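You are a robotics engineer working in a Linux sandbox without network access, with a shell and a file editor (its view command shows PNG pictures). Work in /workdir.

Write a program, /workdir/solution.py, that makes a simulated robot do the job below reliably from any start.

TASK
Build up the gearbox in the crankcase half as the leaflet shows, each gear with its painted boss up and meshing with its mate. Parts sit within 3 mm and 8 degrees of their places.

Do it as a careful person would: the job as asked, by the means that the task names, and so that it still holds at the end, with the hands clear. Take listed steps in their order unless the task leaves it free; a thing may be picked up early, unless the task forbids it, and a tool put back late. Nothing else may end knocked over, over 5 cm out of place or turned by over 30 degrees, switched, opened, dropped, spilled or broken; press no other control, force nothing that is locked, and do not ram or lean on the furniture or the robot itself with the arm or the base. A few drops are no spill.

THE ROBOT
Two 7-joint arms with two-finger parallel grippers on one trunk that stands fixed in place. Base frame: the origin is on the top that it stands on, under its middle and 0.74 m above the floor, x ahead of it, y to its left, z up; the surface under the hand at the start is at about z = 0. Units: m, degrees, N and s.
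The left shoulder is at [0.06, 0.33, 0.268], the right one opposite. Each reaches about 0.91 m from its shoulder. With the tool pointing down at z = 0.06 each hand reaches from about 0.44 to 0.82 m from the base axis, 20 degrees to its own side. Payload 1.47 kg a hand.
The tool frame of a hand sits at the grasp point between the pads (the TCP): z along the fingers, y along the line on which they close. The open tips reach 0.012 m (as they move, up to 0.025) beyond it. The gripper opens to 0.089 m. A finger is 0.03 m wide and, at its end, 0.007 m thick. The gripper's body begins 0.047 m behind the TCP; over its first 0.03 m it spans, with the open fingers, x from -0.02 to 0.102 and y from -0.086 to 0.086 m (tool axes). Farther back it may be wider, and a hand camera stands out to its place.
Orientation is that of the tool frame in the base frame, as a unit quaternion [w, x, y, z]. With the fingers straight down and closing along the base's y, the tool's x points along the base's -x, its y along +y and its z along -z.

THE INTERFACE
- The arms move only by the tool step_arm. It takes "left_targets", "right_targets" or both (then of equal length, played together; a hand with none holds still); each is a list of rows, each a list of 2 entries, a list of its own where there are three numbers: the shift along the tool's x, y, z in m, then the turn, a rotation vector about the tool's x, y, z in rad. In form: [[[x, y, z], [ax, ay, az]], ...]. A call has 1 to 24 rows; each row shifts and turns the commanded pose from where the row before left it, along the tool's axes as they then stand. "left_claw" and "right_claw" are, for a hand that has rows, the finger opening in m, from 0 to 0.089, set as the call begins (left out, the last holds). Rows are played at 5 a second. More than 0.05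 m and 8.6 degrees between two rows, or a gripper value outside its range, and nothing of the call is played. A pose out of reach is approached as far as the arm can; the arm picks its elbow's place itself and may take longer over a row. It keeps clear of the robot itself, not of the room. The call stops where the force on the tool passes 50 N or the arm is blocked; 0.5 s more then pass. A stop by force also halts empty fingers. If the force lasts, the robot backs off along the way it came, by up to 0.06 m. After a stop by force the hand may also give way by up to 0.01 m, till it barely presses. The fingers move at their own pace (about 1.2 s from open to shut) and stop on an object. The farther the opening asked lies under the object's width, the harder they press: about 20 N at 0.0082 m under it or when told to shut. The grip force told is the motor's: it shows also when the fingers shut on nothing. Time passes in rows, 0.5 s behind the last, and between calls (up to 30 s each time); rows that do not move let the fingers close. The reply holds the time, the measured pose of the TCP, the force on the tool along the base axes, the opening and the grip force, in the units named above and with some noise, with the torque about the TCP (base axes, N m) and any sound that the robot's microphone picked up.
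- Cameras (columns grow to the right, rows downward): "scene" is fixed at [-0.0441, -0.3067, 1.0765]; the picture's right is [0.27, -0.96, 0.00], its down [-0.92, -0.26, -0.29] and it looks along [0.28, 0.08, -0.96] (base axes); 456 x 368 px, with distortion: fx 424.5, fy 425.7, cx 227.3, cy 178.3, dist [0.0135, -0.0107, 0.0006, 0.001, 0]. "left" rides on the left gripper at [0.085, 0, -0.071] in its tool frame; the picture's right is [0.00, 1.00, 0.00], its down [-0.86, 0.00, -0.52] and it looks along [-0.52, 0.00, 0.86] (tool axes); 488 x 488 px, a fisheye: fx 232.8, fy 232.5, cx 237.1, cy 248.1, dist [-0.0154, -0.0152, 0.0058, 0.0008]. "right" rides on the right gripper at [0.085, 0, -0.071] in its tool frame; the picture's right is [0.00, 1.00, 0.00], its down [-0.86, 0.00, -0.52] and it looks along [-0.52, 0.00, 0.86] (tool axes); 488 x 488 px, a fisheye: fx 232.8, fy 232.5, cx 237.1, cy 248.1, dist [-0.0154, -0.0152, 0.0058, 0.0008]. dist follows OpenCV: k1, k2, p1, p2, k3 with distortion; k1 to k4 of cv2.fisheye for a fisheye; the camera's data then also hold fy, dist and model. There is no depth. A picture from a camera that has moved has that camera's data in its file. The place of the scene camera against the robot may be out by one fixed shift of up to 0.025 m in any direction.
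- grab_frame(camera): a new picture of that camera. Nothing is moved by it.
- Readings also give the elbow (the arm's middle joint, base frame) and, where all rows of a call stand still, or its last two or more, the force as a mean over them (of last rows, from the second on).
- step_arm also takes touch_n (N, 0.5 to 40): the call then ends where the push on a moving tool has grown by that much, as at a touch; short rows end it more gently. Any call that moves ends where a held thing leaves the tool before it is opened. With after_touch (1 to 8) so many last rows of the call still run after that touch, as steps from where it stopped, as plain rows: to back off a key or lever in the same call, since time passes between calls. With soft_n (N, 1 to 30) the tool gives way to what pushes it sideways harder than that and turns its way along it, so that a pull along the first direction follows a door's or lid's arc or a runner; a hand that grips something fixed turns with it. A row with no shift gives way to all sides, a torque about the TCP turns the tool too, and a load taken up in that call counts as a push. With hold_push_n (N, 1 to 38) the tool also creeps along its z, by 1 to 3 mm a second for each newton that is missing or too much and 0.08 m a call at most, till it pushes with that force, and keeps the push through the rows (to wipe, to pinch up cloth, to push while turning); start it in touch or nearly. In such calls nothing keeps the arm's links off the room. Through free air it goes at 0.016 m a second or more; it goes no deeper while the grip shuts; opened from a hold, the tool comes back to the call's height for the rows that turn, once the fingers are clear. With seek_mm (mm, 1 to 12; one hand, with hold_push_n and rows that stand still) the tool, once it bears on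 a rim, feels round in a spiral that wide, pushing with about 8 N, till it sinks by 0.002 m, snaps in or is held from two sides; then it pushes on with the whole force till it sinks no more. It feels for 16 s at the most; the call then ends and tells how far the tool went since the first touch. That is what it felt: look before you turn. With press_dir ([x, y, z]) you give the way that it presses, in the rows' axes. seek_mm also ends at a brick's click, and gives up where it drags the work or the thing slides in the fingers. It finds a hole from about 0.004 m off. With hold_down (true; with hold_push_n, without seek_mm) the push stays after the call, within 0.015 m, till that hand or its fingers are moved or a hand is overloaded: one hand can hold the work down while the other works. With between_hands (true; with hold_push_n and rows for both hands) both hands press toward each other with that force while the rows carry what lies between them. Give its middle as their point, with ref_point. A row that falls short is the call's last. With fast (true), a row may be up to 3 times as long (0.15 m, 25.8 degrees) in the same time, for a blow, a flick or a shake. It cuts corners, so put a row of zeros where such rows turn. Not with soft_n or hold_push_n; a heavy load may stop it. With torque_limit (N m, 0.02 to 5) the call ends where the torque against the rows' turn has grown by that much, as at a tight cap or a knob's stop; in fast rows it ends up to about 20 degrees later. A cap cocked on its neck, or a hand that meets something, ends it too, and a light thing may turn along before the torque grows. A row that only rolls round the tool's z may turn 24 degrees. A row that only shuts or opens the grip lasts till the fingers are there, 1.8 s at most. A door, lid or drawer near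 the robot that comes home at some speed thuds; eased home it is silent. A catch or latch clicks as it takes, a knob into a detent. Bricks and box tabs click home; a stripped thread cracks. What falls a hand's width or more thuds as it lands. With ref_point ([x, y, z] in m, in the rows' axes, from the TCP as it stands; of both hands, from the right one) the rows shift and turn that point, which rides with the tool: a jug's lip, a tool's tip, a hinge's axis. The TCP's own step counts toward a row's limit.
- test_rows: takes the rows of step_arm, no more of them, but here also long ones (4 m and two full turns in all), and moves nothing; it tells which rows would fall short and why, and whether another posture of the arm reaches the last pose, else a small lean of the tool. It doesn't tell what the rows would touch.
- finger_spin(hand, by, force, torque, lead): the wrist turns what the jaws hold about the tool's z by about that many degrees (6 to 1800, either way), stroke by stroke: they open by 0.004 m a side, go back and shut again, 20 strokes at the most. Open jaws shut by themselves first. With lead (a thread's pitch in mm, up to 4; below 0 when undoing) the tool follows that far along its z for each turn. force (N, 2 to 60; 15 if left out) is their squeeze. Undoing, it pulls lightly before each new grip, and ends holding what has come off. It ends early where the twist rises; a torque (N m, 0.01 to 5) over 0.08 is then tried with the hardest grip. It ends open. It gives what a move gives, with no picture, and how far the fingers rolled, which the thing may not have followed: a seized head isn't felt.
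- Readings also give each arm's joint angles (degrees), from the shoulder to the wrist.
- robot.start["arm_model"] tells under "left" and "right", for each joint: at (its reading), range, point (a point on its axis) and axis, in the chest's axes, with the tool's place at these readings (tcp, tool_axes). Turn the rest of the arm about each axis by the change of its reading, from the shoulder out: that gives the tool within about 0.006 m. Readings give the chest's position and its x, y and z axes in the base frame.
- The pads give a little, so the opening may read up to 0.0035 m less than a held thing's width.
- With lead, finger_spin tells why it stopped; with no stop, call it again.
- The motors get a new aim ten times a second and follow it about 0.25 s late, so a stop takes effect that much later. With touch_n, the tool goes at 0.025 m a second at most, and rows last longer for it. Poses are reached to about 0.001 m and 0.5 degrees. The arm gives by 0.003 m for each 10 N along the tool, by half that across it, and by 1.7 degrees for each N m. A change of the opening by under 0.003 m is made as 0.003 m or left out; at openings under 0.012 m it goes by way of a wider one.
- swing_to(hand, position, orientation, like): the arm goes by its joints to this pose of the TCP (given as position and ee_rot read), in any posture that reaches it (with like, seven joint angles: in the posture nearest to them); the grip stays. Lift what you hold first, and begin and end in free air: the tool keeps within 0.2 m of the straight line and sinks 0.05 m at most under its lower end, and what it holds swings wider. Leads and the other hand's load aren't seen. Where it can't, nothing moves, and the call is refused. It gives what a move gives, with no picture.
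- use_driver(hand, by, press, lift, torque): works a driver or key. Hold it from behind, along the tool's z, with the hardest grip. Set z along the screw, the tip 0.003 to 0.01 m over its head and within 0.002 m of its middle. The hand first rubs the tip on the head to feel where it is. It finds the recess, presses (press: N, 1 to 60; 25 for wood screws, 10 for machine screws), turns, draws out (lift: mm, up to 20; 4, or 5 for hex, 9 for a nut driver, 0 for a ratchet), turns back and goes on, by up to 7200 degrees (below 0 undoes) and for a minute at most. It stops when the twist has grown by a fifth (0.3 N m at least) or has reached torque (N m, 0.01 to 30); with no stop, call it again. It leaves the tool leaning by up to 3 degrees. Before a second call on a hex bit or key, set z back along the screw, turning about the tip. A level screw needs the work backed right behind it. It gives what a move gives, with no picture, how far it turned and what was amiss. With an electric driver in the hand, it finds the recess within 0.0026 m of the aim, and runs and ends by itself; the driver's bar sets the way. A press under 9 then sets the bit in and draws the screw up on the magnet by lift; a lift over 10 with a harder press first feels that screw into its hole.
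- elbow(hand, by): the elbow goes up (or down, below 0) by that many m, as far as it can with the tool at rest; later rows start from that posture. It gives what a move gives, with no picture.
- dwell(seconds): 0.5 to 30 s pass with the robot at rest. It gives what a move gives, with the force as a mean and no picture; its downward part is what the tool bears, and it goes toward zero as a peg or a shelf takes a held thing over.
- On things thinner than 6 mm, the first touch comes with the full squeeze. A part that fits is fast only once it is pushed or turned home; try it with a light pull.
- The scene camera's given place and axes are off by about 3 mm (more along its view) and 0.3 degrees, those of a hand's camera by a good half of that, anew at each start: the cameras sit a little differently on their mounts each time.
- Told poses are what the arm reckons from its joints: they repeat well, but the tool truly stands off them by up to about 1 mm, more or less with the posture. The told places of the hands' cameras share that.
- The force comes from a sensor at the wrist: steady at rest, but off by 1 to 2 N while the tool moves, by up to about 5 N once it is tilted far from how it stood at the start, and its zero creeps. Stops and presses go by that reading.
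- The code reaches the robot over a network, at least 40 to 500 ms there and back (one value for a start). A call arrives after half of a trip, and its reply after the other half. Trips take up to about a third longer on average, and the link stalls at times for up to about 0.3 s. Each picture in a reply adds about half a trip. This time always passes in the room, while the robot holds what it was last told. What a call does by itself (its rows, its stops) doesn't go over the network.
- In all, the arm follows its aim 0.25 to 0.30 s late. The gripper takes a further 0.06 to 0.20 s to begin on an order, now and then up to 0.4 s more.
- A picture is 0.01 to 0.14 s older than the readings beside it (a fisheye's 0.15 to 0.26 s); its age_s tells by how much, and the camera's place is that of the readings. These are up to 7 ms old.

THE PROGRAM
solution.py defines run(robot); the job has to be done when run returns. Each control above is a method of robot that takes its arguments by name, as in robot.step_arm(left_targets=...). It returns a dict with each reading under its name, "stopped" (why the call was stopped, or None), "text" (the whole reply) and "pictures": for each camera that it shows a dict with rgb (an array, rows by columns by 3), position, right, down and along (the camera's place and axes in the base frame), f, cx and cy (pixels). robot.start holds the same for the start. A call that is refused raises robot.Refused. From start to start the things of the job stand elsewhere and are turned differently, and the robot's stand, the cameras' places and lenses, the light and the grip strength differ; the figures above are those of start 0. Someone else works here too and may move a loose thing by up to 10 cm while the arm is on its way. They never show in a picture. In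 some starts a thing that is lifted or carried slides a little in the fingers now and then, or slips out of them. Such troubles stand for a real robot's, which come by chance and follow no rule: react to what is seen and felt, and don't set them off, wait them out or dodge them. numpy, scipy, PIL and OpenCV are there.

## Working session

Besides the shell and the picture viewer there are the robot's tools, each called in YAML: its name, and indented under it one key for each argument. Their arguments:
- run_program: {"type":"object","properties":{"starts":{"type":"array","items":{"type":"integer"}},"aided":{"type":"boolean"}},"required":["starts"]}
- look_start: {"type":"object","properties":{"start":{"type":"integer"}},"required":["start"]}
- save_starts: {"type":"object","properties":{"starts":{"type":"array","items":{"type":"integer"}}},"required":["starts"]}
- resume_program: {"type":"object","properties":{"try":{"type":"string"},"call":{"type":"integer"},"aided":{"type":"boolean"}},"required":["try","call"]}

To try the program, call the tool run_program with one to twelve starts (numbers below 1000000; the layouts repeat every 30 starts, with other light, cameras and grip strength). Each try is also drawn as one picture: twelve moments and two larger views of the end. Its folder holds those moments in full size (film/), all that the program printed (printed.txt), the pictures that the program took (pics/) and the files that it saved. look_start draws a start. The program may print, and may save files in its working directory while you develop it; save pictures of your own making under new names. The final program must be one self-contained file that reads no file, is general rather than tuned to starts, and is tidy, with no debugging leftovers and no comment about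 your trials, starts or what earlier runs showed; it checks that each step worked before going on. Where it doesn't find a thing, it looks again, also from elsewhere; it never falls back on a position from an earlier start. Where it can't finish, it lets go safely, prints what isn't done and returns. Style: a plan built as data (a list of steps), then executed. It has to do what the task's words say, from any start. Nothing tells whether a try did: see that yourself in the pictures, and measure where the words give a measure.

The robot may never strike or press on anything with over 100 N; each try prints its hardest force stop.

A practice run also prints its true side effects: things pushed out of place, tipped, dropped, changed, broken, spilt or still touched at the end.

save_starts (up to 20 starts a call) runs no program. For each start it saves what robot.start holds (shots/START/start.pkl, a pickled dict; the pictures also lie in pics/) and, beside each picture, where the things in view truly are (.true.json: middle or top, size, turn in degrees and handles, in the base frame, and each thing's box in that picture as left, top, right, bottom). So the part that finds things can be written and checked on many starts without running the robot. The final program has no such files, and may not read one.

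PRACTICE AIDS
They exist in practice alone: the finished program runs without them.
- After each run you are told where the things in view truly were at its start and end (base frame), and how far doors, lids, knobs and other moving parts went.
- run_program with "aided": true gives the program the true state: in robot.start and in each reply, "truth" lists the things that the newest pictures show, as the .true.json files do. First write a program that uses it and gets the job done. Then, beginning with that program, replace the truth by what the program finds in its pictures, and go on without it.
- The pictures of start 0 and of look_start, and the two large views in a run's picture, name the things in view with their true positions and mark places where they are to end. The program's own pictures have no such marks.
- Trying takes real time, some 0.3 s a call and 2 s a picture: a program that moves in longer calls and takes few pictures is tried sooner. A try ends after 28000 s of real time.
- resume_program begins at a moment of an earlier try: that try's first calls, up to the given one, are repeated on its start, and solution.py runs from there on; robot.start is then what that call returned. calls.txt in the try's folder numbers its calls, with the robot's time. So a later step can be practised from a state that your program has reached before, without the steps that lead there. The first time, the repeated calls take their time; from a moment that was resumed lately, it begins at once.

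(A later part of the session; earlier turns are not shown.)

```bash
cd /workdir && cat src/70_job.py
```

```text
# ---------------------------------------------------------------- the bench: what is known of it, and moving over it

TALLEST_LOOSE = 120
LOOK_HEIGHT = 215


class Bench:
    """The room and the parts as far as they are known, and the arms that move among them."""

    def __init__(self, robot):
        self.robot = robot
        self.arms = [Arm(robot, side) for side in ("left", "right")]
        self.parts = [Part(step.shape) for step in PLAN]
        self.case = None
        self.room = []

    def solids(self, *but):
        return self.room + [part.solid for part in self.parts if part.pose and part not in but]

    def loose(self, shape=None):
        return [part for part in self.parts if not part.seated and shape in (None, part.shape)]

    def route(self, arm, goal, load=None):
        """Poses that lead up, across as low as is safe, and down to a goal. A load is a part and its pose in the hand."""
        start, points = arm.tool, hand_points(round(arm.gap + PLAY))
        if load:
            points = np.concatenate([points, load[1](load[0].shape.halo)])
        solids = [solid for solid in self.solids(load and load[0]) if solid.high[2] < 300]
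        floor = TALLEST_LOOSE + 12 if norm((goal.at - start.at)[:2]) > 45 else 0
        for top in max(start.at[2], goal.at[2]) + np.arange(0, 300, 15):
            ends = at_height(start, top), at_height(goal, top)
            across = [ends[0]] + arm.sweep_on(*ends)
            passed = [pose for a, b in zip(across, across[1:]) for pose in straight(a, b, 20)]
            if (min(pose(points)[:, 2].min() for pose in passed) > floor
                    and gaps_along(solids, points, passed, 14).min() >= 14):
                break
        return straight(start, ends[0]) + across[1:] + straight(ends[1], goal)

    def make_way(self, arm):
        for other in self.arms:
            if other is not arm and norm(other.tool.at - other.rest.at) > 30:
                other.play(other.rows(self.route(other, other.rest)))

    def can_reach(self, carry):
        self.make_way(carry.arm)
        return carry.in_reach()

    def travel(self, arm, goal, load=None, opening=None):
        """Brings a hand to a pose in free air, with the other one out of the way."""
        self.make_way(arm)
        for _ in range(2):
            stopped = arm.play(arm.rows(self.route(arm, goal, load)) + [STILL], opening)
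            if stopped:
                raise Setback(f"the {arm.side} arm was stopped: {stopped}")
            if norm(arm.tool.at - goal.at) < 6 and norm(turn_of(arm.tool.axes.T @ goal.axes)) < 4:
                return
        raise Setback(f"the {arm.side} arm fell short")

    def view_from(self, arm, at, side):
        """A view from the pose nearest to the given one that the arm takes with ease."""
        out = (at - arm.shoulder) * (1, 1, 0)
        at = at + unit(out) * (np.clip(norm(out), 215, 660) - norm(out))
        side = azimuth(out) + np.clip(wrap(side - azimuth(out)), -150, 150)
        tool = upright_tool(at, side)
        while gaps_along(self.room, hand_points(WIDE_OPEN), [tool], 25).min() < 25:
            tool = tool.shifted(10 * unit(self.case.at - tool.at * (1, 1, 0)) + 5 * UP)
        self.travel(arm, tool)
        return arm.look()

    def survey(self):
        """Finds the case, calibrates the hands' cameras on it, and finds the parts."""
        start = self.robot.start["pictures"]
        self.case, _ = spot_case([View(start[arm.side], arm.tool, arm.gap) for arm in self.arms])
        self.room = fixed_solids(self.case) + robot_solids([arm.shoulder for arm in self.arms])
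        views = []
        for arm in self.arms:
            taken = [self.survey_view(arm, *stand) for stand in SURVEY[arm.side][:3]]
            arm.mount[6:8] = np.mean([view.tool(CAMERA_IN_TOOL) - view.told.at for view in taken], 0)[:2]
            self.case, arm.mount, agreement = fit_case(self.case, taken, arm.mount, (2, 0.25), (8, 6, 5, 3, 2, 1.5, 1.5))
            if agreement < 0.5:
                raise Setback("the crankcase is not where it was first seen")
            arm.white = white_of(self.case, [view.mounted(arm.mount) for view in taken])
            views += [view.mounted(arm.mount, arm.white) for view in taken]
            views += [self.survey_view(arm, *stand) for stand in SURVEY[arm.side][3:]]
        hull = self.hull(views)
        self.room = fixed_solids(self.case) + robot_solids([arm.shoulder for arm in self.arms])
        built = [solid for solid in self.room if not solid.plain]
        self.room += [large_thing(self.case, footprint) for footprint in hull.footprints()
                      if gaps_to(built, footprint.mean(0)[None, None] + 5 * UP).min() > 5]
        self.locate(hull, views)

    def survey_view(self, arm, x, y, z, side):
        return self.view_from(arm, self.case(vec(x, y, z)), side + azimuth(self.case.axes[:, 0]))

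    def hull(self, views, around=None):
        corners = self.case(corners_of(*WORK_AREA))
        low, high = corners.min(0), corners.max(0)
        if around is not None:
            low[:2], high[:2] = around[:2] - 200, around[:2] + 200
        return Hull(views, low, high)

    def locate(self, hull, views):
        over_case = Solid(self.case, vec(-90, -140, 0), vec(105, 135, 200), lambda points: outline_distance(points, RIM))
        hull.leave_out([solid for solid in self.room if not solid.plain] + [over_case], 3)
        locate(self.parts, hull, views, self.room)

    def views_round(self, spot, turned=0):
        """Views of a spot from all round."""
        arm = min(self.arms, key=lambda arm: abs(norm((spot - arm.shoulder)[:2]) - 400))
        sides = azimuth(spot - arm.shoulder) + turned + vec(-130, -45, 45, 130)
        return [self.view_from(arm, vec(*spot[:2], LOOK_HEIGHT) + 20 * heading(side), side) for side in sides]

    def search(self):
        """Looks for the parts that are missing: round where each was last, then all over the bench."""
        for part in self.parts:
            if not part.pose and part.last is not None:
                views = self.views_round(part.last)
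                self.locate(self.hull(views, part.last), views)
        if not all(part.pose for part in self.parts):
            views = [self.survey_view(arm, *(stand + CHANCE.uniform(-1, 1, 4) * (30, 30, 0, 40) + (0, 0, 30, 0)))
                     for arm in self.arms for stand in SURVEY[arm.side][2:]]
            self.locate(self.hull(views), views)

    def review(self, view, spot):
        """Checks in a view that the loose parts near a spot are where they were."""
        gone = []
        for part in self.loose():
            if part.pose and norm((part.middle - spot)[:2]) < 160:
                sights = sights_of(part.shape, part.pose, [view], self.solids(part))
                if sights and sights[0].share > 0.6:
                    _, score = jostle(sights, part.pose, (1.5, 1.5, 1, 1, 1, 1), 3)
                    TRACE("review", part, score)
                    if score < min(0.5, part.score - 0.15):
                        gone.append(part)
        for part in gone:
            part.lose(part.middle)
        if gone:
            raise Setback("something has been moved")


# ---------------------------------------------------------------- fitting the parts

ATTEMPTS = 7
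AWKWARD, TOO_AWKWARD = 12, 30


def moved_with(tool, before, after, whole=False):
    """The tool's pose when a part goes from one pose to another; a round part's spin does not count."""
    rotation = after.axes @ before.axes.T if whole else swing(before.axis, after.axis)
    return tool.turned(rotation, before.at).shifted(after.at - before.at)


class Fitter:
    """Carries out the plan's steps."""

    def __init__(self, bench):
        self.bench = bench
        self.carry = None
        self.held = None

    def fit(self, step):
        """Fits one part, with fresh attempts after setbacks. Tells whether it sits."""
        for _ in range(ATTEMPTS):
            try:
                self.let_go()
                if not all(part.pose for part in self.bench.parts):
                    self.bench.search()
                carry, to_seat = self.choose(step)
                TRACE("carry", carry, to_seat)
                self.pick(carry)
                if to_seat:
                    self.insert(step)
                    self.confirm(step, carry)
                    return True
                self.set_down(carry.target, carry.place)
            except Setback as setback:
                print(f"{step.name}: {setback}")
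        return False

    def choose(self, step):
        """The next carry: the part to its seat if that can be done; else aside for a better grip, or what is in its way."""
        bench, home = self.bench, step.home(self.bench.case)
        parts = [part for part in bench.loose(step.shape) if part.pose]
        if not parts:
            raise Setback("it is nowhere to be seen")

        def options(part, targets, bound, *but):
            if pinned(part, [other for other in bench.loose() if other.pose and other not in (part, *but)]):
                return []
            return carries(part, targets, bench.arms, bench.solids(part, *but), bound)

        def first_in_reach(found):
            return next(filter(bench.can_reach, sorted(found, key=lambda carry: carry.cost)[:12]), None)

        for bound in AWKWARD, TOO_AWKWARD:
            if carry := first_in_reach([carry for part in parts for carry in options(part, [home], bound)]):
                return carry, True
            for part in parts:
                neighbours = [other for other in bench.loose() if other.pose and other is not part
                              and norm(other.middle - part.middle) < 130]
                for other in sorted(neighbours, key=lambda other: norm(other.middle - part.middle)):
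                    if options(part, [home], bound, other) and (
                            carry := first_in_reach(options(other, self.free_places(other), bound))):
                        return carry, False
                if carry := first_in_reach(options(part, self.free_places(part, upright=True), bound)):
                    return carry, False
        raise Setback("no grip on it is in reach")

    def free_places(self, part, upright=False):
        """A few poses on the board, far from all else, in which a part can be put aside."""
        bench, shape = self.bench, part.shape
        x0, x1, y0, y1, top = WOODEN_BLOCKS[0]
        spots = bench.case(np.stack(np.meshgrid(np.arange(x0 + 50, x1 - 49, 15), np.arange(y0 + 50, y1 - 49, 15),
                                                [top + 4.0]), -1).reshape(-1, 3))
        room = gaps_to([solid for solid in bench.solids() if solid.high[2] > top + 1], spots[:, None], 70).min(1)
        merit = room - 0.1 * norm(spots - bench.case.at) - 0.05 * norm(spots - part.middle)
        places = []
        for _ in range(3):
            spot = spots[merit.argmax()]
            merit[norm(spots - spot) < 120] = -np.inf
            axes = np.eye(3) if upright else part.pose.axes
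            places.append(rested(shape, Pose(spot - axes[:, 2] * (1, 1, 0) * shape.height / 2, axes), bench.room, top))
        return places

    def pick(self, carry):
        """Looks at the part from two sides, grips it and lifts it."""
        bench, part, arm, shape = self.bench, carry.part, carry.arm, carry.part.shape
        side = lean_and_side(carry.pick.axes)[1] - 80 * np.sign(arm.twist(carry.pick))
        height = max(LOOK_HEIGHT - 40, part.solid.high[2] + 110)
        overview = bench.view_from(arm, vec(*part.middle[:2], height), side)
        bench.review(overview, part.middle)
        stand_off = 22 + tip_reach(carry.grip.width) - carry.pick.local(carry.source(shape.skin))[:, 2].min()
        bench.travel(arm, carry.pick.shifted(-stand_off * carry.pick.axis), opening=carry.grip.width + PLAY)
        pose, score = either_way(shape, carry.source, [overview, arm.look()], bench.solids(part))
        TRACE("inspect", part, pose, score)
        if score < min(0.5, part.score - 0.15):
            part.lose(part.middle)
            raise Setback("it is not where it was")
        part.pose, part.score = pose, score
        pick = moved_with(carry.pick, carry.source, pose, not shape.round)
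        if norm(pose.at - carry.source.at) > 6 or between(pick.axis, carry.pick.axis) > 7:
            raise Setback("it lies otherwise than it seemed")
        part.mishaps[arm, carry.grip] += 1
        above = pick.shifted(-stand_off * pick.axis)
        arm.settle(pick.shifted((15 - stand_off) * pick.axis))
        arm.settle(pick, touch_n=5)
        if norm(arm.tool.at - pick.at) > 2.5:
            arm.move(above, 10)
            raise Setback("the fingers met something")
        self.held = arm.tool.inverse() * pose
        arm.play([STILL] * 3, carry.grip.width - PLAY)
        TRACE("closed", arm)
        if abs(arm.gap - carry.grip.width + 0.5) > 2.5:
            arm.play([STILL] * 3, max(arm.gap, carry.grip.width) + PLAY)
            arm.move(above, 10)
            part.lose(part.middle)
            raise Setback("the fingers did not close on it")
        self.carry = carry
        self.held = centred(shape, self.held, carry.grip)
        stopped = arm.move(arm.tool.shifted(25 * UP), 5, touch_n=10)
        self.check_grip()
        if stopped:
            raise Setback("it is caught on something")

    def check_grip(self):
        carry = self.carry
        if carry.arm.gap < carry.grip.width - 4.5:
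            self.carry = None
            carry.part.lose(carry.arm.tool.at)
            raise Setback("it slipped out of the fingers")

    def bring(self, goal):
        try:
            self.bench.travel(self.carry.arm, goal, (self.carry.part, self.held))
        finally:
            self.check_grip()

    def placing(self, target, place):
        """The tool's pose, near a planned one, that brings the part as it lies in the fingers to a target."""
        return moved_with(place, place * self.held, target)

    def see_held(self, view):
        """Measures how the part lies in the fingers, as it may have slid."""
        shape, tool = self.carry.part.shape, view.tool
        pose = tool * self.held
        sights = [Sight(shape, pose, view, [])]
        pose, agreement = fit_pose(sights, pose, (1, 0.3, 1.5, 0.5, 2, 0.1), axes=tool.axes)
        TRACE("held", view, self.held, tool.inverse() * pose, agreement, rate(sights, [pose])[0])
        self.held = tool.inverse() * pose

    def see_mouth(self, step, view):
        """The part's pose at home and where it enters its seat, as a view from close by shows them."""
        bench, arm = self.bench, self.carry.arm
        case, _, agreement = fit_case(bench.case, [view], arm.mount, (0.01, 0.001), (2, 1.5, 1.5))
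        home = step.home(case if agreement > 0.1 and norm(case.at - bench.case.at) < 3 else bench.case)
        mouth = at_height(home, step.mouth)
        for shaft in bench.parts:
            if shaft.shape is step.shaft:
                sights = [Sight(shaft.shape, shaft.pose, view, bench.solids(shaft, self.carry.part) + [self.load()])]
                pose, fits = fit_pose(sights, shaft.pose, (1, 1, 0.01, 1, 1, 0.01))
                TRACE("tip", pose.along(shaft.shape.height) - mouth.at, fits)
                mouth = Pose(vec(*pose.along(shaft.shape.height)[:2], step.mouth), home.axes)
        TRACE("case", case.at - bench.case.at, agreement)
        return home, mouth

    def load(self):
        return Part(self.carry.part.shape, self.carry.arm.tool * self.held).solid

    def insert(self, step):
        """Brings the part over its seat, aims by sight, and lowers it by feel."""
        carry, arm = self.carry, self.carry.arm
        for _ in range(3):
            over = self.placing(at_height(carry.target, step.mouth + 20), carry.place)
            self.bring(over.shifted(-30 * unit(over.axes[:, 0] * (1, 1, 0))))
            view = arm.look()
            self.see_held(view)
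            home, mouth = self.see_mouth(step, view)
            arm.move(self.placing(mouth.shifted(20 * UP), carry.place))
            arm.settle(self.placing(mouth.shifted(4 * UP), carry.place))
            self.check_grip()
            if self.lower(step, mouth, home):
                carry.part.pose = home
                return self.release()
            self.check_grip()
            arm.move(at_height(arm.tool, over.at[2]), 5, touch_n=15)
        raise Setback("it does not go in")

    def lower(self, step, mouth, home):
        """Lowers the part till it bears; feels for the hole on a rim, and turns a gear till its teeth mesh."""
        arm, place = self.carry.arm, self.carry.place

        def left():
            self.check_grip()
            return (arm.tool * self.held).at[2] - step.foot

        depth = step.mouth - step.foot
        way = straight(arm.tool, self.placing(mouth.shifted(-min(6, depth) * UP), place), 4)
        way += straight(way[-1], self.placing(home.shifted(-2 * UP), place), 5)
        arm.play(arm.rows(way), touch_n=3)
        TRACE("down", arm, left())
        if left() > depth - 3:
            arm.press(5, seek_mm=3)
            TRACE("seek", arm, left())
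            if left() > depth - 2:
                return False
        if left() > 10:
            arm.move(arm.tool.shifted(-(left() + 2) * UP), 5, touch_n=6)
            TRACE("on", arm, left())
        for sense in (1, -1, -1, 1) if step.shaft and step.shape.teeth else ():
            if left() > 3:
                arm.press(3, [[[0, 0, 0], [0, 0, np.radians(2 * sense)]]] * 12)
                TRACE("twist", arm, left())
        arm.press(step.push)
        TRACE("push", arm, left())
        return left() < min(4, depth / 2)

    def release(self):
        """Opens the fingers and draws them off the part."""
        arm, part, tool = self.carry.arm, self.carry.part, self.carry.arm.tool
        arm.play([STILL] * 3, self.carry.grip.width + PLAY)
        self.carry = None
        away = 15 + tip_reach(arm.gap) - tool.local(part.pose(part.shape.skin))[:, 2].min()
        arm.move(arm.tool.shifted(-away * tool.axis), 10)

    def confirm(self, step, carry):
        """Checks by sight that the part sits at home."""
        bench, part, arm = self.bench, carry.part, carry.arm
        home = part.pose
        arm.move(arm.tool.shifted(max(25, step.mouth + 50 - arm.tool.at[2]) * UP))
        view = arm.look()
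        pose, score = polished(part.shape, home, [view], bench.solids(part), vec(0.3, 0.3, 2.5, 1, 1, 0.3))
        TRACE("confirm", view, part, pose.at - home.at, between(pose.axis, UP), score)
        part.seated = True

    def set_down(self, target, place):
        """Puts the part down on the board."""
        carry, arm = self.carry, self.carry.arm
        self.bring(self.placing(target.shifted(20 * UP), place))
        self.see_held(arm.look())
        arm.settle(self.placing(target.shifted(5 * UP), place))
        arm.move(self.placing(target.shifted(-4 * UP), place), 1.5, touch_n=2)
        self.check_grip()
        carry.part.pose = target
        carry.part.mishaps.clear()
        self.release()

    def let_go(self):
        """Puts aside what a hand still holds after a setback."""
        if carry := self.carry:
            self.check_grip()
            part, solids = carry.part, self.bench.solids(carry.part)
            places = [(*best_tool(carry.arm, part.shape, carry.grip, target, solids, TOO_AWKWARD), target)
                      for target in self.free_places(part, upright=True)]
            place, cost, target = min(places, key=lambda choice: choice[1])
            self.set_down(*((target, place) if cost < TOO_AWKWARD else (carry.source, carry.pick)))


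def centred(shape, held, grip):
    """A part's pose in the tool's frame once the closing fingers have squared it up between them."""
    pinch = held.along(np.clip(grip.height, 0, shape.height))
    held = held.turned(swing(held.axis, unit(held.axis * (1, 0, 1))), pinch)
    return held.shifted(-pinch[1] * NORTH)


def run(robot):
    bench = Bench(robot)
    fitter, undone = Fitter(bench), list(PLAN)
    try:
        bench.survey()
        while undone and fitter.fit(undone[0]):
            undone.pop(0)
        fitter.let_go()
        for arm in bench.arms:
            bench.travel(arm, arm.rest)
    except Setback as setback:
        print(setback)
    print("Not done: " + ", ".join(step.name for step in undone) if undone else "The gearbox is built up.")


def TRACE(*args):
    pass
```

```bash
cd /workdir && cat x_trace.py rp.py dv.py t_plan.py t_loc.py t_held.py t_conf.py
```

```text
# ======== dev tracing
import pickle as _pk, time as _tm, sys as _sys
np.set_printoptions(precision=2,suppress=True,linewidth=200)
_NAMES={s.shape:s.name.split("'s ")[-1].replace('far ','').replace('near ','') for s in PLAN}
class _Rec:
    def __init__(s,r):s.r=r;s.start=r.start;s.Refused=r.Refused;s.log=[];s.t=0;s.truth=None
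    def __getattr__(s,n):
        f=getattr(s.r,n)
        def g(**k):
            r=f(**k);s.t=r.get('time_s',s.t)
            if n=='grab_frame':s.truth=r.get('truth')
            s.log.append((n,k,{a:b for a,b in r.items() if a!='truth' or n=='grab_frame'}))
            if r.get('stopped') and 'as much as was asked' not in r['stopped']:print('    !',len(s.log),r['stopped'][:150])
            if n=='test_rows' and 'short' in r['text']:print('    test:',r['text'][:230])
            snd=[l for l in r.get('text','').split('\n') if 'sound' in l or 'heard' in l or 'microphone' in l]
            if snd:print('    snd',len(s.log),snd[0][:100])
            return r
        return g
def _true(shape,near):
    key=_NAMES[shape].split();c=[t for t in (_R.truth or []) if all(k in t['name'] for k in key)]
    if not c:return ''
    t=min(c,key=lambda t:norm(1000*vec(*t['centre'])-near));return f"true d{near-1000*vec(*t['centre'])} tilt {t['tilt']} foot {1000*t['foot_top_z'][0]:.0f}"
def TRACE(tag,*a):
    h=f'  [{len(_R.log)} t{_R.t:.0f}] {tag}'
    if tag=='carry':
        c=a[0];print(f"== {h} {_NAMES[c.part.shape]} {'seat' if a[1] else 'ASIDE '+str(c.target.at)} {c.arm.side} cost {c.cost:.1f} grip {c.grip.height},{c.grip.tilt},{c.grip.camera_up} at {c.part.middle.round()} tilt {between(c.source.axis,UP):.0f} twist {c.arm.twist(c.pick):.0f}>{c.arm.twist(c.place):.0f}")
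    elif tag=='review':
        if a[1]<.55:print(h,_NAMES[a[0].shape],f'{a[1]:.2f}/{a[0].score:.2f}')
    elif tag=='inspect':p,q,sc=a;m=q.along(p.shape.height/2);print(h,m-p.middle,f'tilt {between(q.axis,UP):.1f} score {sc:.2f}',_true(p.shape,m))
    elif tag=='closed':print(h,f"gap {a[0].gap:.1f} force {a[0].read('finger_force')}")
    elif tag=='held':v,a0,a1,ag,sc=a[:5];sh=_F.carry.part.shape;print(h,a0.along(sh.height/2),'>',a1.along(sh.height/2)-a0.along(sh.height/2),f'tilt {between(a0.axis,a1.axis):.1f} agr {ag:.2f} sc {sc:.2f}',_true(sh,(v.tool*a1).along(sh.height/2)),*a[5:])
    elif tag in('down','seek','on','twist','push'):print(h,f'left {a[1]:.1f}',a[0].read('contact_force'),(a[0].tool*_F.held).at[:2]-_F.carry.target.at[:2])
    elif tag=='confirm':v,p,d,t,sc=a;print(h,d,f'tilt {t:.1f} sc {sc:.2f}',_true(p.shape,p.middle))
    else:print(h,*[np.round(x,2) if isinstance(x,(float,np.ndarray)) else x for x in a])
_run=run;_Fi=Fitter.__init__
def _init(s,b):
    global _F;_F=s;_Fi(s,b)
Fitter.__init__=_init
_loc=Bench.locate
def _locate(s,h,v):
    was=[p for p in s.parts if not p.pose];_loc(s,h,v)
    print(f'  [{len(_R.log)}] locate','; '.join(f"{_NAMES[p.shape]} {p.score:.2f}"+(f" {p.middle.round()} t{between(p.pose.axis,UP):.0f}" if len(was)<5 else '') if p.pose else 'MISSING '+_NAMES[p.shape] for p in was))
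Bench.locate=_locate
def run(robot):
    global _R;_R=_Rec(robot);t=_tm.process_time()
    try:_run(_R)
    finally:
        print('calls',len(_R.log),'sim',_R.t,'cpu',round(_tm.process_time()-t))
        if type(robot).__name__!='Replay':_pk.dump((robot.start,_R.log),open('log.pkl','wb'))
"replay a run's own solution.py on its log; collect plain records of TRACE events -> runs/X/events.pkl"
import sys,pickle,numpy as np,io,contextlib,os,types
class Stop(Exception):pass
class Replay:
    class Refused(Exception):pass
    def __init__(s,run,upto=None):s.start,s.log=pickle.load(open(f'/workdir/runs/{run}/log.pkl','rb'))[:2];s.k=0;s.upto=upto or len(s.log)
    def __getattr__(s,n):
        def g(**k):
            if s.k>=s.upto:raise Stop
            m,kk,r=s.log[s.k];s.k+=1
            if m!=n:print('MISMATCH',s.k,m,n,file=sys.stderr);raise Stop
            if isinstance(r,str):raise s.Refused(r)
            return r
        return g
def load(run):
    m=types.ModuleType('sol');sys.modules['sol']=m
    exec(compile(open(f'/workdir/runs/{run}/solution.py').read(),f'/workdir/runs/{run}/solution.py','exec'),m.__dict__);return m
def replay(run,upto=None,hook=None,quiet=True):
    m=load(run);R=Replay(run,upto);old=m.TRACE
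    def T(tag,*a):
        old(tag,*a)
        if hook:hook(m,R,tag,*a)
    m.TRACE=T
    with contextlib.redirect_stdout(io.StringIO() if quiet else sys.stdout):
        try:m.run(R)
        except Stop:pass
    return m
P=lambda p:None if p is None else (p.at.copy(),p.axes.copy())
def events(run):
    f=f'/workdir/runs/{run}/events.pkl'
    if os.path.exists(f):return pickle.load(open(f,'rb'))
    out=[]
    def hook(m,R,tag,*a):
        F=m._F;b=F.bench
        if tag=='carry':hook.c=a[0]
        if tag not in('held','confirm','inspect'):return
        c=hook.c;ks=[k for k in range(R.k) if R.log[k][0]=='grab_frame'][-2:];V=[]
        for k in ks:
            side=R.log[k][1]['camera'];st=next(R.log[j][2] for j in range(k,-1,-1) if side+'_ee_rot' in R.log[j][2]);arm=[x for x in b.arms if x.side==side][0]
            V.append(dict(pic=R.log[k][2]['pictures'][side],truth=R.log[k][2].get('truth'),pos=st[side+'_position'],rot=st[side+'_ee_rot'],gap=st[side+'_finger_gap'],mount=arm.mount.copy(),white=arm.white.copy(),side=side))
        out.append(dict(run=run,k=R.k,tag=tag,views=V,i=b.parts.index(c.part),name=m._NAMES[c.part.shape],grip=(c.grip.width,c.grip.height,c.grip.tilt,c.grip.past,c.grip.cost,c.grip.camera_up),held=P(F.held),case=P(b.case),target=P(c.target),parts=[(P(p.pose),p.seated) for p in b.parts]))
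    replay(run,hook=hook);pickle.dump(out,open(f,'wb'));return out
if __name__=='__main__':
    from multiprocessing import Pool
    for r,e in zip(sys.argv[1:],Pool(2).map(events,sys.argv[1:],1)):print(r,len(e))
"dev helpers on top of the production sources"
import glob,pickle,sys,json,time
import numpy as np
np.set_printoptions(precision=2,suppress=True,linewidth=200)
_src=''.join(open(f).read()+'\n' for f in sorted(glob.glob('/workdir/src/*.py')))
open('/tmp/_all.py','w').write(_src)
exec(compile(_src,'/tmp/_all.py','exec'))
from cam import sheet
import truth as _t
def survey_data(s):
    f=sorted(glob.glob(f'/workdir/runs/01[0-3]_start{s}/survey.pkl'))[-1]
    d=pickle.load(open(f,'rb'));V=[]
    for e in d['log']:
        v=View(e['pic'],Pose(*e['tool']),e['gap']);v.rgb=np.float32(e['pic']['rgb']);v.side=e['side'];v.tag=e['tag'];v.truth=e['truth'];V.append(v)
    return V,d['case']
def topview(v,x0,x1,y0,y1,z,px):
    X,Y=np.meshgrid(np.arange(x1,x0,-px),np.arange(y1,y0,-px),indexing='ij')
    uv=v.project(np.stack([X,Y,0*X+z],-1)).astype(np.float32)
    return np.clip(cv2.remap(getattr(v,'rgb',v.smooth),uv[...,0],uv[...,1],cv2.INTER_CUBIC),0,255).astype(np.uint8)
_cal=pickle.load(open('/workdir/cal.pkl','rb'))
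def survey(s):
    V,c=survey_data(s);out=[v.mounted(_cal[s][v.side][2]) for v in V]
    wb={side:white_of(Pose(c.astype(float)),[v for v in out if v.side==side and v.tag<3]) for side in('left','right')}
    for v in out:v.rgb=v.rgb/np.float32(wb[v.side]);v.smooth=v.smooth/np.float32(wb[v.side])
    return out,Pose(c.astype(float))
def truths(V):
    T={}
    for v in V:
        tt=v.truth['things'] if isinstance(v.truth,dict) else v.truth
        for t in tt: T[t['name'],tuple(t['centre'])]=t
    return list(T.values())
def crop(v,at,half,size=240,up=None):
    "virtual pinhole view toward a point"
    d=unit(at-v.pose.at);r=unit(np.cross(d,UP if up is None else up));dn=np.cross(d,r)
    a=np.linspace(-half,half,size);P=at+a[None,:,None]*r+a[:,None,None]*dn
    uv=v.project(P).astype(np.float32)
    im=np.clip(cv2.remap(getattr(v,'rgb',v.smooth),uv[...,0],uv[...,1],cv2.INTER_CUBIC),0,255).astype(np.uint8)
    def to(Q):
        q=Q-v.pose.at;q=v.pose.at+q*(norm(at-v.pose.at)/(q@d))[:,None]-at
        return np.stack([q@r,q@dn],1)/half*(size-1)/2+(size-1)/2
    return im,to
def dots(im,uv,col=(255,0,0)):
    for p in uv:
        if abs(p).max()<5000: cv2.circle(im,(int(p[0]*16),int(p[1]*16)),10,col,-1,cv2.LINE_AA,4)
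    return im
def runsnaps(run):
    out=[]
    for f in sorted(glob.glob(f'/workdir/runs/{run}/snap*.pkl')):
        d=pickle.load(open(f,'rb'));out.append((f.split('/')[-1],d))
    return out
def old_views(run,mounts={'left':[2.01,-.21,.08,.251,-.041,-.156],'right':[-1.54,-.06,-.26,-.013,.203,-.066]}):
    out=[]
    for n,d in runsnaps(run):
        side=n.split('_')[2];st=d['state'];w,x,y,z=st[side+'_ee_rot']
        v=View(d['pic'],Pose(1000*np.array(st[side+'_position']),Rotation.from_quat([x,y,z,w]).as_matrix()),1000*st[side+'_finger_gap'])
        v=v.mounted(np.concatenate([mounts[side],(v.tool(CAMERA_IN_TOOL)-v.told.at)*[1,1,0]]));v.truth=d['truth'];v.side=side;out.append(v)
    return out
SH={'shaft bearing':BEARING,'main shaft':MAIN_SHAFT,'lay shaft':LAY_SHAFT,'thrust washer':WASHER,'shift drum':DRUM,'kick start spindle':SPINDLE,'oil strainer':STRAINER}
SH.update({s.name.replace(' ',' marked ',1):s.shape for s in PLAN if 'gear' in s.name})
def runlog(run):
    out=[]
    for e in pickle.load(open(f'/workdir/runs/{run}/log.pkl','rb')):
        v=View(e['pic'],Pose(*e['tool']),e['gap']).mounted(e['mount']);v.tag=e['tag'];v.side=e['side'];v.truth=e.get('truth');out.append(v)
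    return out
def true_pose(t):
    c=1000*np.array(t['centre'])
    return Pose(vec(c[0],c[1],1000*t['foot_top_z'][0]),turn(UP,t['yaw']))
def sideview(v,pose,h,half=20,px=.25):
    a=pose.axis;s=unit(np.cross(a,v.pose.at-pose.along(h/2)))
    Z,S=np.meshgrid(np.arange(-8,h+8,px),np.arange(-half,half,px));P=pose.at+Z[...,None]*a+S[...,None]*s
    uv=v.project(P).astype(np.float32);im=np.clip(cv2.remap(getattr(v,'rgb',v.smooth),uv[...,0],uv[...,1],cv2.INTER_CUBIC)*1.4,0,255).astype(np.uint8)
    for z in range(0,int(h)+6,5):
        c=int((z+8)/px);cv2.line(im,(c,0),(c,6),(0,255,0))
        if z%10==0:cv2.putText(im,str(z),(c-6,18),0,.35,(0,255,0))
    for r in range(-15,16,5):cv2.line(im,(0,int((r+half)/px)),(6,int((r+half)/px)),(0,255,0))
    return im
def overlay(s,p,half,size=370,gain=1.4):
    im,to=crop(s.view,p.along(s.shape.height/2),half,size);im=np.clip(im*gain,0,255).astype(np.uint8);f=s.facing(p)
    dots(im,to(f(s.edges.points)),(0,255,0))
    mk=(s.view.tints[s.view.cells(s.view.project(f(s.spots)))]*TINT_SUPPORT[s.tints]).sum(-1)
    for q,m,t,w in zip(to(f(s.spots)),mk,s.tints,s.shares):
        if m<.5 and w:cv2.circle(im,tuple(q.astype(int).tolist()),3,(255,0,255) if t==5 else (255,0,0) if t==0 else (255,255,0),1)
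    cv2.putText(im,'%.2f %.2f'%(s.rate(p.at[None],p.axes[None])[0],s.share),(5,size-8),0,.6,(255,255,255));return im
NM={}
for _s in PLAN:NM[_s.shape]=_s.name.split("'s ")[-1].replace('far ','').replace('near ','')
BYNAME={n:s for s,n in NM.items()}
def ev_view(d):
    w,x,y,z=d['rot'];v=View(d['pic'],Pose(1000*np.array(d['pos']),Rotation.from_quat([x,y,z,w]).as_matrix()),1000*d['gap']).mounted(d['mount'],d['white'])
    v.rgb=np.float32(d['pic']['rgb'])[...,:3]/np.float32(d['white']);v.truth=d['truth'];v.side=d['side'];return v
def evs(*runs):return [e for r in runs for e in pickle.load(open(f'/workdir/runs/{r}/events.pkl','rb'))]
def ev_true(e,near):
    key=e['name'].split();c=[t for t in (e['views'][-1]['truth'] or []) if all(k in t['name'] for k in key)]
    return min(c,key=lambda t:norm(1000*vec(*t['centre'])-near)) if c else None
def run_views(run,upto=10**9):
    "all the views of a run, with the final mounts"
    start,log=pickle.load(open(f'/workdir/runs/{run}/log.pkl','rb'))[:2];E=evs(run);M={d['side']:d for e in E for d in e['views']};out=[];st=start
    for k,(n,kw,r) in enumerate(log[:upto]):
        if n=='grab_frame':
            s=kw['camera'];m=M.get(s,dict(mount=np.zeros(9),white=np.ones(3)))
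            v=ev_view(dict(pic=r['pictures'][s],truth=r.get('truth'),pos=st[s+'_position'],rot=st[s+'_ee_rot'],gap=st[s+'_finger_gap'],mount=m['mount'],white=m['white'],side=s));v.k=k+1;out.append(v)
        elif 'left_position' in r:st=r
    return out
def calls(run,a,b):
    start,log=pickle.load(open(f'/workdir/runs/{run}/log.pkl','rb'))[:2]
    for k in range(a,b+1):
        n,kw,r=log[k-1];s=next((x for x in('left','right') if x+'_targets' in kw),None)
        if isinstance(r,str):print(k,n,'REFUSED',r[:200])
        elif n!='step_arm':print(k,n,r.get('text','')[:260] if n=='test_rows' else '')
        else:
            rows=np.array(kw[s+'_targets']);w,x,y,z=r[s+'_ee_rot'];ax=Rotation.from_quat([x,y,z,w]).as_matrix();l,sd=lean_and_side(ax)
            print(k,s[0],len(rows),f"t{r['time_s']:.0f}",(1000*vec(*r[s+'_position'])).round(1),f'lean {norm(l):.0f} side {sd:.0f}','F',vec(*r[s+'_contact_force']),'M',vec(*r[s+'_moment']),f"gap {1000*r[s+'_finger_gap']:.1f}",'J',vec(*r[s+'_joint angles']).round().astype(int),{a:b for a,b in kw.items() if 'targets' not in a and 'dir' not in a} or '',(r['stopped'] or '')[:60],*[l[:200] for l in r["text"].split("\n") if "joints allow" not in l and not l.startswith(("left_","right_","time_s","chest","stopped"))])
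from dv import *
SH['dowel']=DOWEL
LOC=pickle.load(open('loc.pkl','rb'))
class Fake:
    def __init__(s,k):s.start=pickle.load(open(f'shots/{k}/start.pkl','rb'))
    def test_rows(s,**k):assert len(list(k.values())[0])<=24;return {}
NM={sh:n for n,sh in SH.items()}
def work(s):
    t0=time.time();b=Bench(Fake(s));V,c=survey(s);b.case=c;H=b.hull(V);b.room=fixed_solids(c)+robot_solids([a.shoulder for a in b.arms]);built=[x for x in b.room if not x.plain]
    b.room+=[large_thing(c,f) for f in H.footprints() if gaps_to(built,f.mean(0)[None,None]+5*UP).min()>5]
    b.parts=[Part(SH[n],Pose(*p) if p else Pose(c.at+[122.05,174.36,18.18],swing(UP,unit(vec(.75,.04,.65))))) for n,p in LOC[s]]
    F=Fitter(b);o=[];arms=''
    for st in PLAN:
        for k in range(4):
            try:cy,seat=F.choose(st)
            except Setback as e:o.append(f'FAIL {st.name}');p=b.loose(st.shape)[0];p.pose=st.home(c);p.seated=True;break
            arms+=cy.arm.side[0]
            if not seat or cy.cost>6 or cy.grip.tilt:o.append(f"{st.name}{'' if seat else ' ASIDE '+NM[cy.part.shape]+str((cy.target.at-c.at).round()[:2])} {cy.arm.side[0]} {cy.cost:.1f} t{cy.grip.tilt}{'u'*cy.grip.camera_up}")
            cy.part.pose=cy.target;cy.part.seated=seat
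            if seat:break
    return f'{s} {time.time()-t0:.0f}s {arms} '+'; '.join(o)
if __name__=='__main__':
    from multiprocessing import Pool
    for r in Pool(2).map(work,list(map(int,sys.argv[1:])) or range(30),1):print(r)
import dv
from t_find import *
NAME={sh:n for n,sh in SH.items()}
def allparts():return [Part(sh) for n,sh in SH.items() for _ in range(2 if n in('dowel','shaft bearing','thrust washer') else 1)]
def work(s):
    t0=time.time();V,c=survey(s);T=truths(V);H,sol,big=room(V,c);P=allparts();dv.DEBUG=[]
    locate(P,H,V,sol);o=[];sc={}
    for p in P:
        n=NAME[p.shape]
        if not p.pose:o.append(f'MISSING {n} '+str([round(float(x),2) for w,x,sh,_ in dv.DEBUG if sh is p.shape]));continue
        sc.setdefault(n,[]).append(p.score)
        tt=[t for t in T if t['name']==n];tilt=between(p.pose.axis,UP)
        if not tt:
            if 10<tilt<170 or min(abs(p.middle[2]-z) for z in(10,22))>2.5:o.append(f'{n} {(p.middle-c.at).round()} t{tilt:.0f} {p.score:.2f}')
            continue
        t=min(tt,key=lambda t:norm(1000*vec(*t['centre'])-p.middle));d=p.middle-1000*vec(*t['centre'])
        if p.shape.reversible:tilt=min(tilt,180-tilt)
        if norm(d)>2.5 or abs(tilt-t['tilt'])>7 or p.score<.58:o.append(f"{n} d{d.round(1)} t{tilt:.0f}/{t['tilt']} {p.score:.2f}")
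    false=[(round(float(x),2),NAME[sh],w) for w,x,sh,q in dv.DEBUG if not any(p.pose and overlap(sh,q,p) for p in P)]
    return f'{s} {time.time()-t0:.0f}s '+'; '.join(o),sc,sorted(false)[::-1][:1],[(NAME[p.shape],p.pose and (p.pose.at,p.pose.axes)) for p in P]
if __name__=='__main__':
    from multiprocessing import Pool
    L=list(map(int,sys.argv[1:])) or range(30)
    R=Pool(2).map(work,L,1)
    for r in R:print(r[0],'| false',r[2])
    print({n:np.percentile(sum((r[1].get(n,[]) for r in R),[]),[0,50]).round(2).tolist() for n in SH})
    if len(L)==30:pickle.dump([r[3] for r in R],open('loc.pkl','wb'))
from dv import *
def bench_of(e):
    case=Pose(*e['case']);parts=[Part(s.shape,p and Pose(*p),seated=z) for s,(p,z) in zip(PLAN,e['parts'])]
    return case,parts
def one(e):
    case,parts=bench_of(e);p=parts[e['i']];sh=p.shape;v=ev_view(e['views'][-1]);tool=v.tool;pose=tool*Pose(*e['held'])
    sol=fixed_solids(case)+[q.solid for q in parts if q.pose and q is not p]
    s=[Sight(sh,pose,v,sol)];down=-UP-tool.axes[:,1]*(-UP@tool.axes[:,1]);sl=np.arange(-4,26,1.)
    r=rate(s,[pose.shifted(d*down) for d in sl]);k=r.argmax();t=ev_true(e,pose.along(sh.height/2))
    d=t and pose.along(sh.height/2)-1000*vec(*t['centre'])
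    pk=[(sl[j],round(float(r[j]),2)) for j in range(len(r)) if r[j]==r[max(0,j-2):j+3].max()];pk.sort(key=lambda x:-x[1])
    return e['name'],e['run'][4:],e['k'],None if d is None else round(float(d[2]),1),t and t['tilt'],[(int(a),b) for a,b in pk[:3]],round(s[0].share,2)
if __name__=='__main__':
    E=[e for e in evs('017_start13','017_start24','017_start2','017_start15') if e['tag']=='held']
    for o in sorted(map(one,E)):
        if 'gear' not in o[0] or o[3] is None or abs(o[3]-o[5][0][0])>1.6:print(*o)
from t_held import *
def one(e):
    case,parts=bench_of(e);p=parts[e['i']];sh=p.shape;v=ev_view(e['views'][-1])
    st=min([s for s in PLAN if s.shape is sh],key=lambda s:norm(s.home(case).at-p.pose.at))
    c2,_,ag=fit_case(case,[v],e['views'][-1]['mount'],(.01,.001),(2,1.5,1.5));pose=st.home(c2)
    sol=fixed_solids(case)+[q.solid for q in parts if q.pose and q is not p]
    s=[Sight(sh,pose,v,sol)];sl=np.arange(-3,26,1.)
    G=[vec(x,y,0) for x in(-.6,0,.6) for y in(-.6,0,.6)]
    r=rate(s,[pose.shifted(d*UP+g) for d in sl for g in G]).reshape(len(sl),-1).max(1);t=ev_true(e,pose.along(sh.height/2))
    d=t and 1000*vec(*t['centre'])-pose.along(sh.height/2)
    pk=[(sl[j],round(float(r[j]),2)) for j in range(len(r)) if r[j]==r[max(0,j-3):j+4].max()];pk.sort(key=lambda x:-x[1])
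    return e['name'],e['run'][9:],e['k'],None if d is None else round(float(norm(d)),1),[(int(a),b) for a,b in pk[:2]],round(s[0].share,2)
if __name__=='__main__':
    E=[e for e in evs('017_start13','017_start24','017_start2','017_start15') if e['tag']=='confirm'];last=None
    for o in sorted(map(one,E)):
        print(*(('\n'+o[0],) if o[0]!=last else ()),*o[3:],end=' | ');last=o[0]
```

```bash
cd /workdir; ls runs | tail -30; cat bk.sh; cat t_find.py | head -30
```

```text
011_start3
011_start5
011_start6
011_start7
011_start8
011_start9
012_start15
012_start16
012_start17
012_start18
012_start19
012_start20
012_start22
012_start23
012_start24
012_start25
012_start26
012_start27
013_start28
013_start29
014_start24
015_start24
016_start17
017_start13
017_start15
017_start2
017_start24
018_start17
019_start17
020_start17
#!/bin/bash
mkdir -p /workdir/old/$1 && cp /workdir/src/*.py /workdir/old/$1/
from dv import *
SH['dowel']=DOWEL
SHO=[vec(60,330,268),vec(60,-330,268)]
def room(V,c):
    H=Hull(V,c.at+[-330,-480,0],c.at+[290,480,124]);sol=fixed_solids(c)+robot_solids(SHO)
    big=[large_thing(c,f) for f in H.footprints() if gaps_to([s for s in sol if not s.plain],f.mean(0)[None,None]+5*UP).min()>5]
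    sol+=big
    H.leave_out([s for s in sol if not s.plain],3);H.leave_out([Solid(c,vec(-90,-140,0),vec(105,135,200),lambda p:outline_distance(p,RIM)-3)],1)
    return H,sol,big
def work(s):
    t0=time.time();V,c=survey(s);T=truths(V);out=[];H,sol,big=room(V,c)
    for name,sh in SH.items():
        tt=[t for t in T if t['name']==name];n=len(tt) or 2;C=[]
        for g,A in enumerate(attitudes(sh)):
            if g and (all(t['tilt']<5 for t in tt) if tt else s not in(7,22)) and s%10:continue
            C+=[(p,sc,g) for p,sc in candidates(sh,H.guesses(sh,A,4*n+4 if g==0 else 14),V,sol,n+1)]
        out.append((name,[(p.at,p.axes,sc,g) for p,sc,g in C],tt))
    return out,time.time()-t0,[(b.low-c.at,b.high-c.at) for b in big]
if __name__=='__main__':
    from multiprocessing import Pool
    L=list(map(int,sys.argv[1:])) or range(30)
    R=dict(zip(L,Pool(2).map(work,L,1)));pickle.dump({k:v[:2] for k,v in R.items()},open('find.pkl','wb'));print([round(r[1]) for r in R.values()])
    for s,r in list(R.items())[:4]:print(s,[np.round(b).astype(int).tolist() for b in r[2]])
    print([len(r[2]) for r in R.values()])
```

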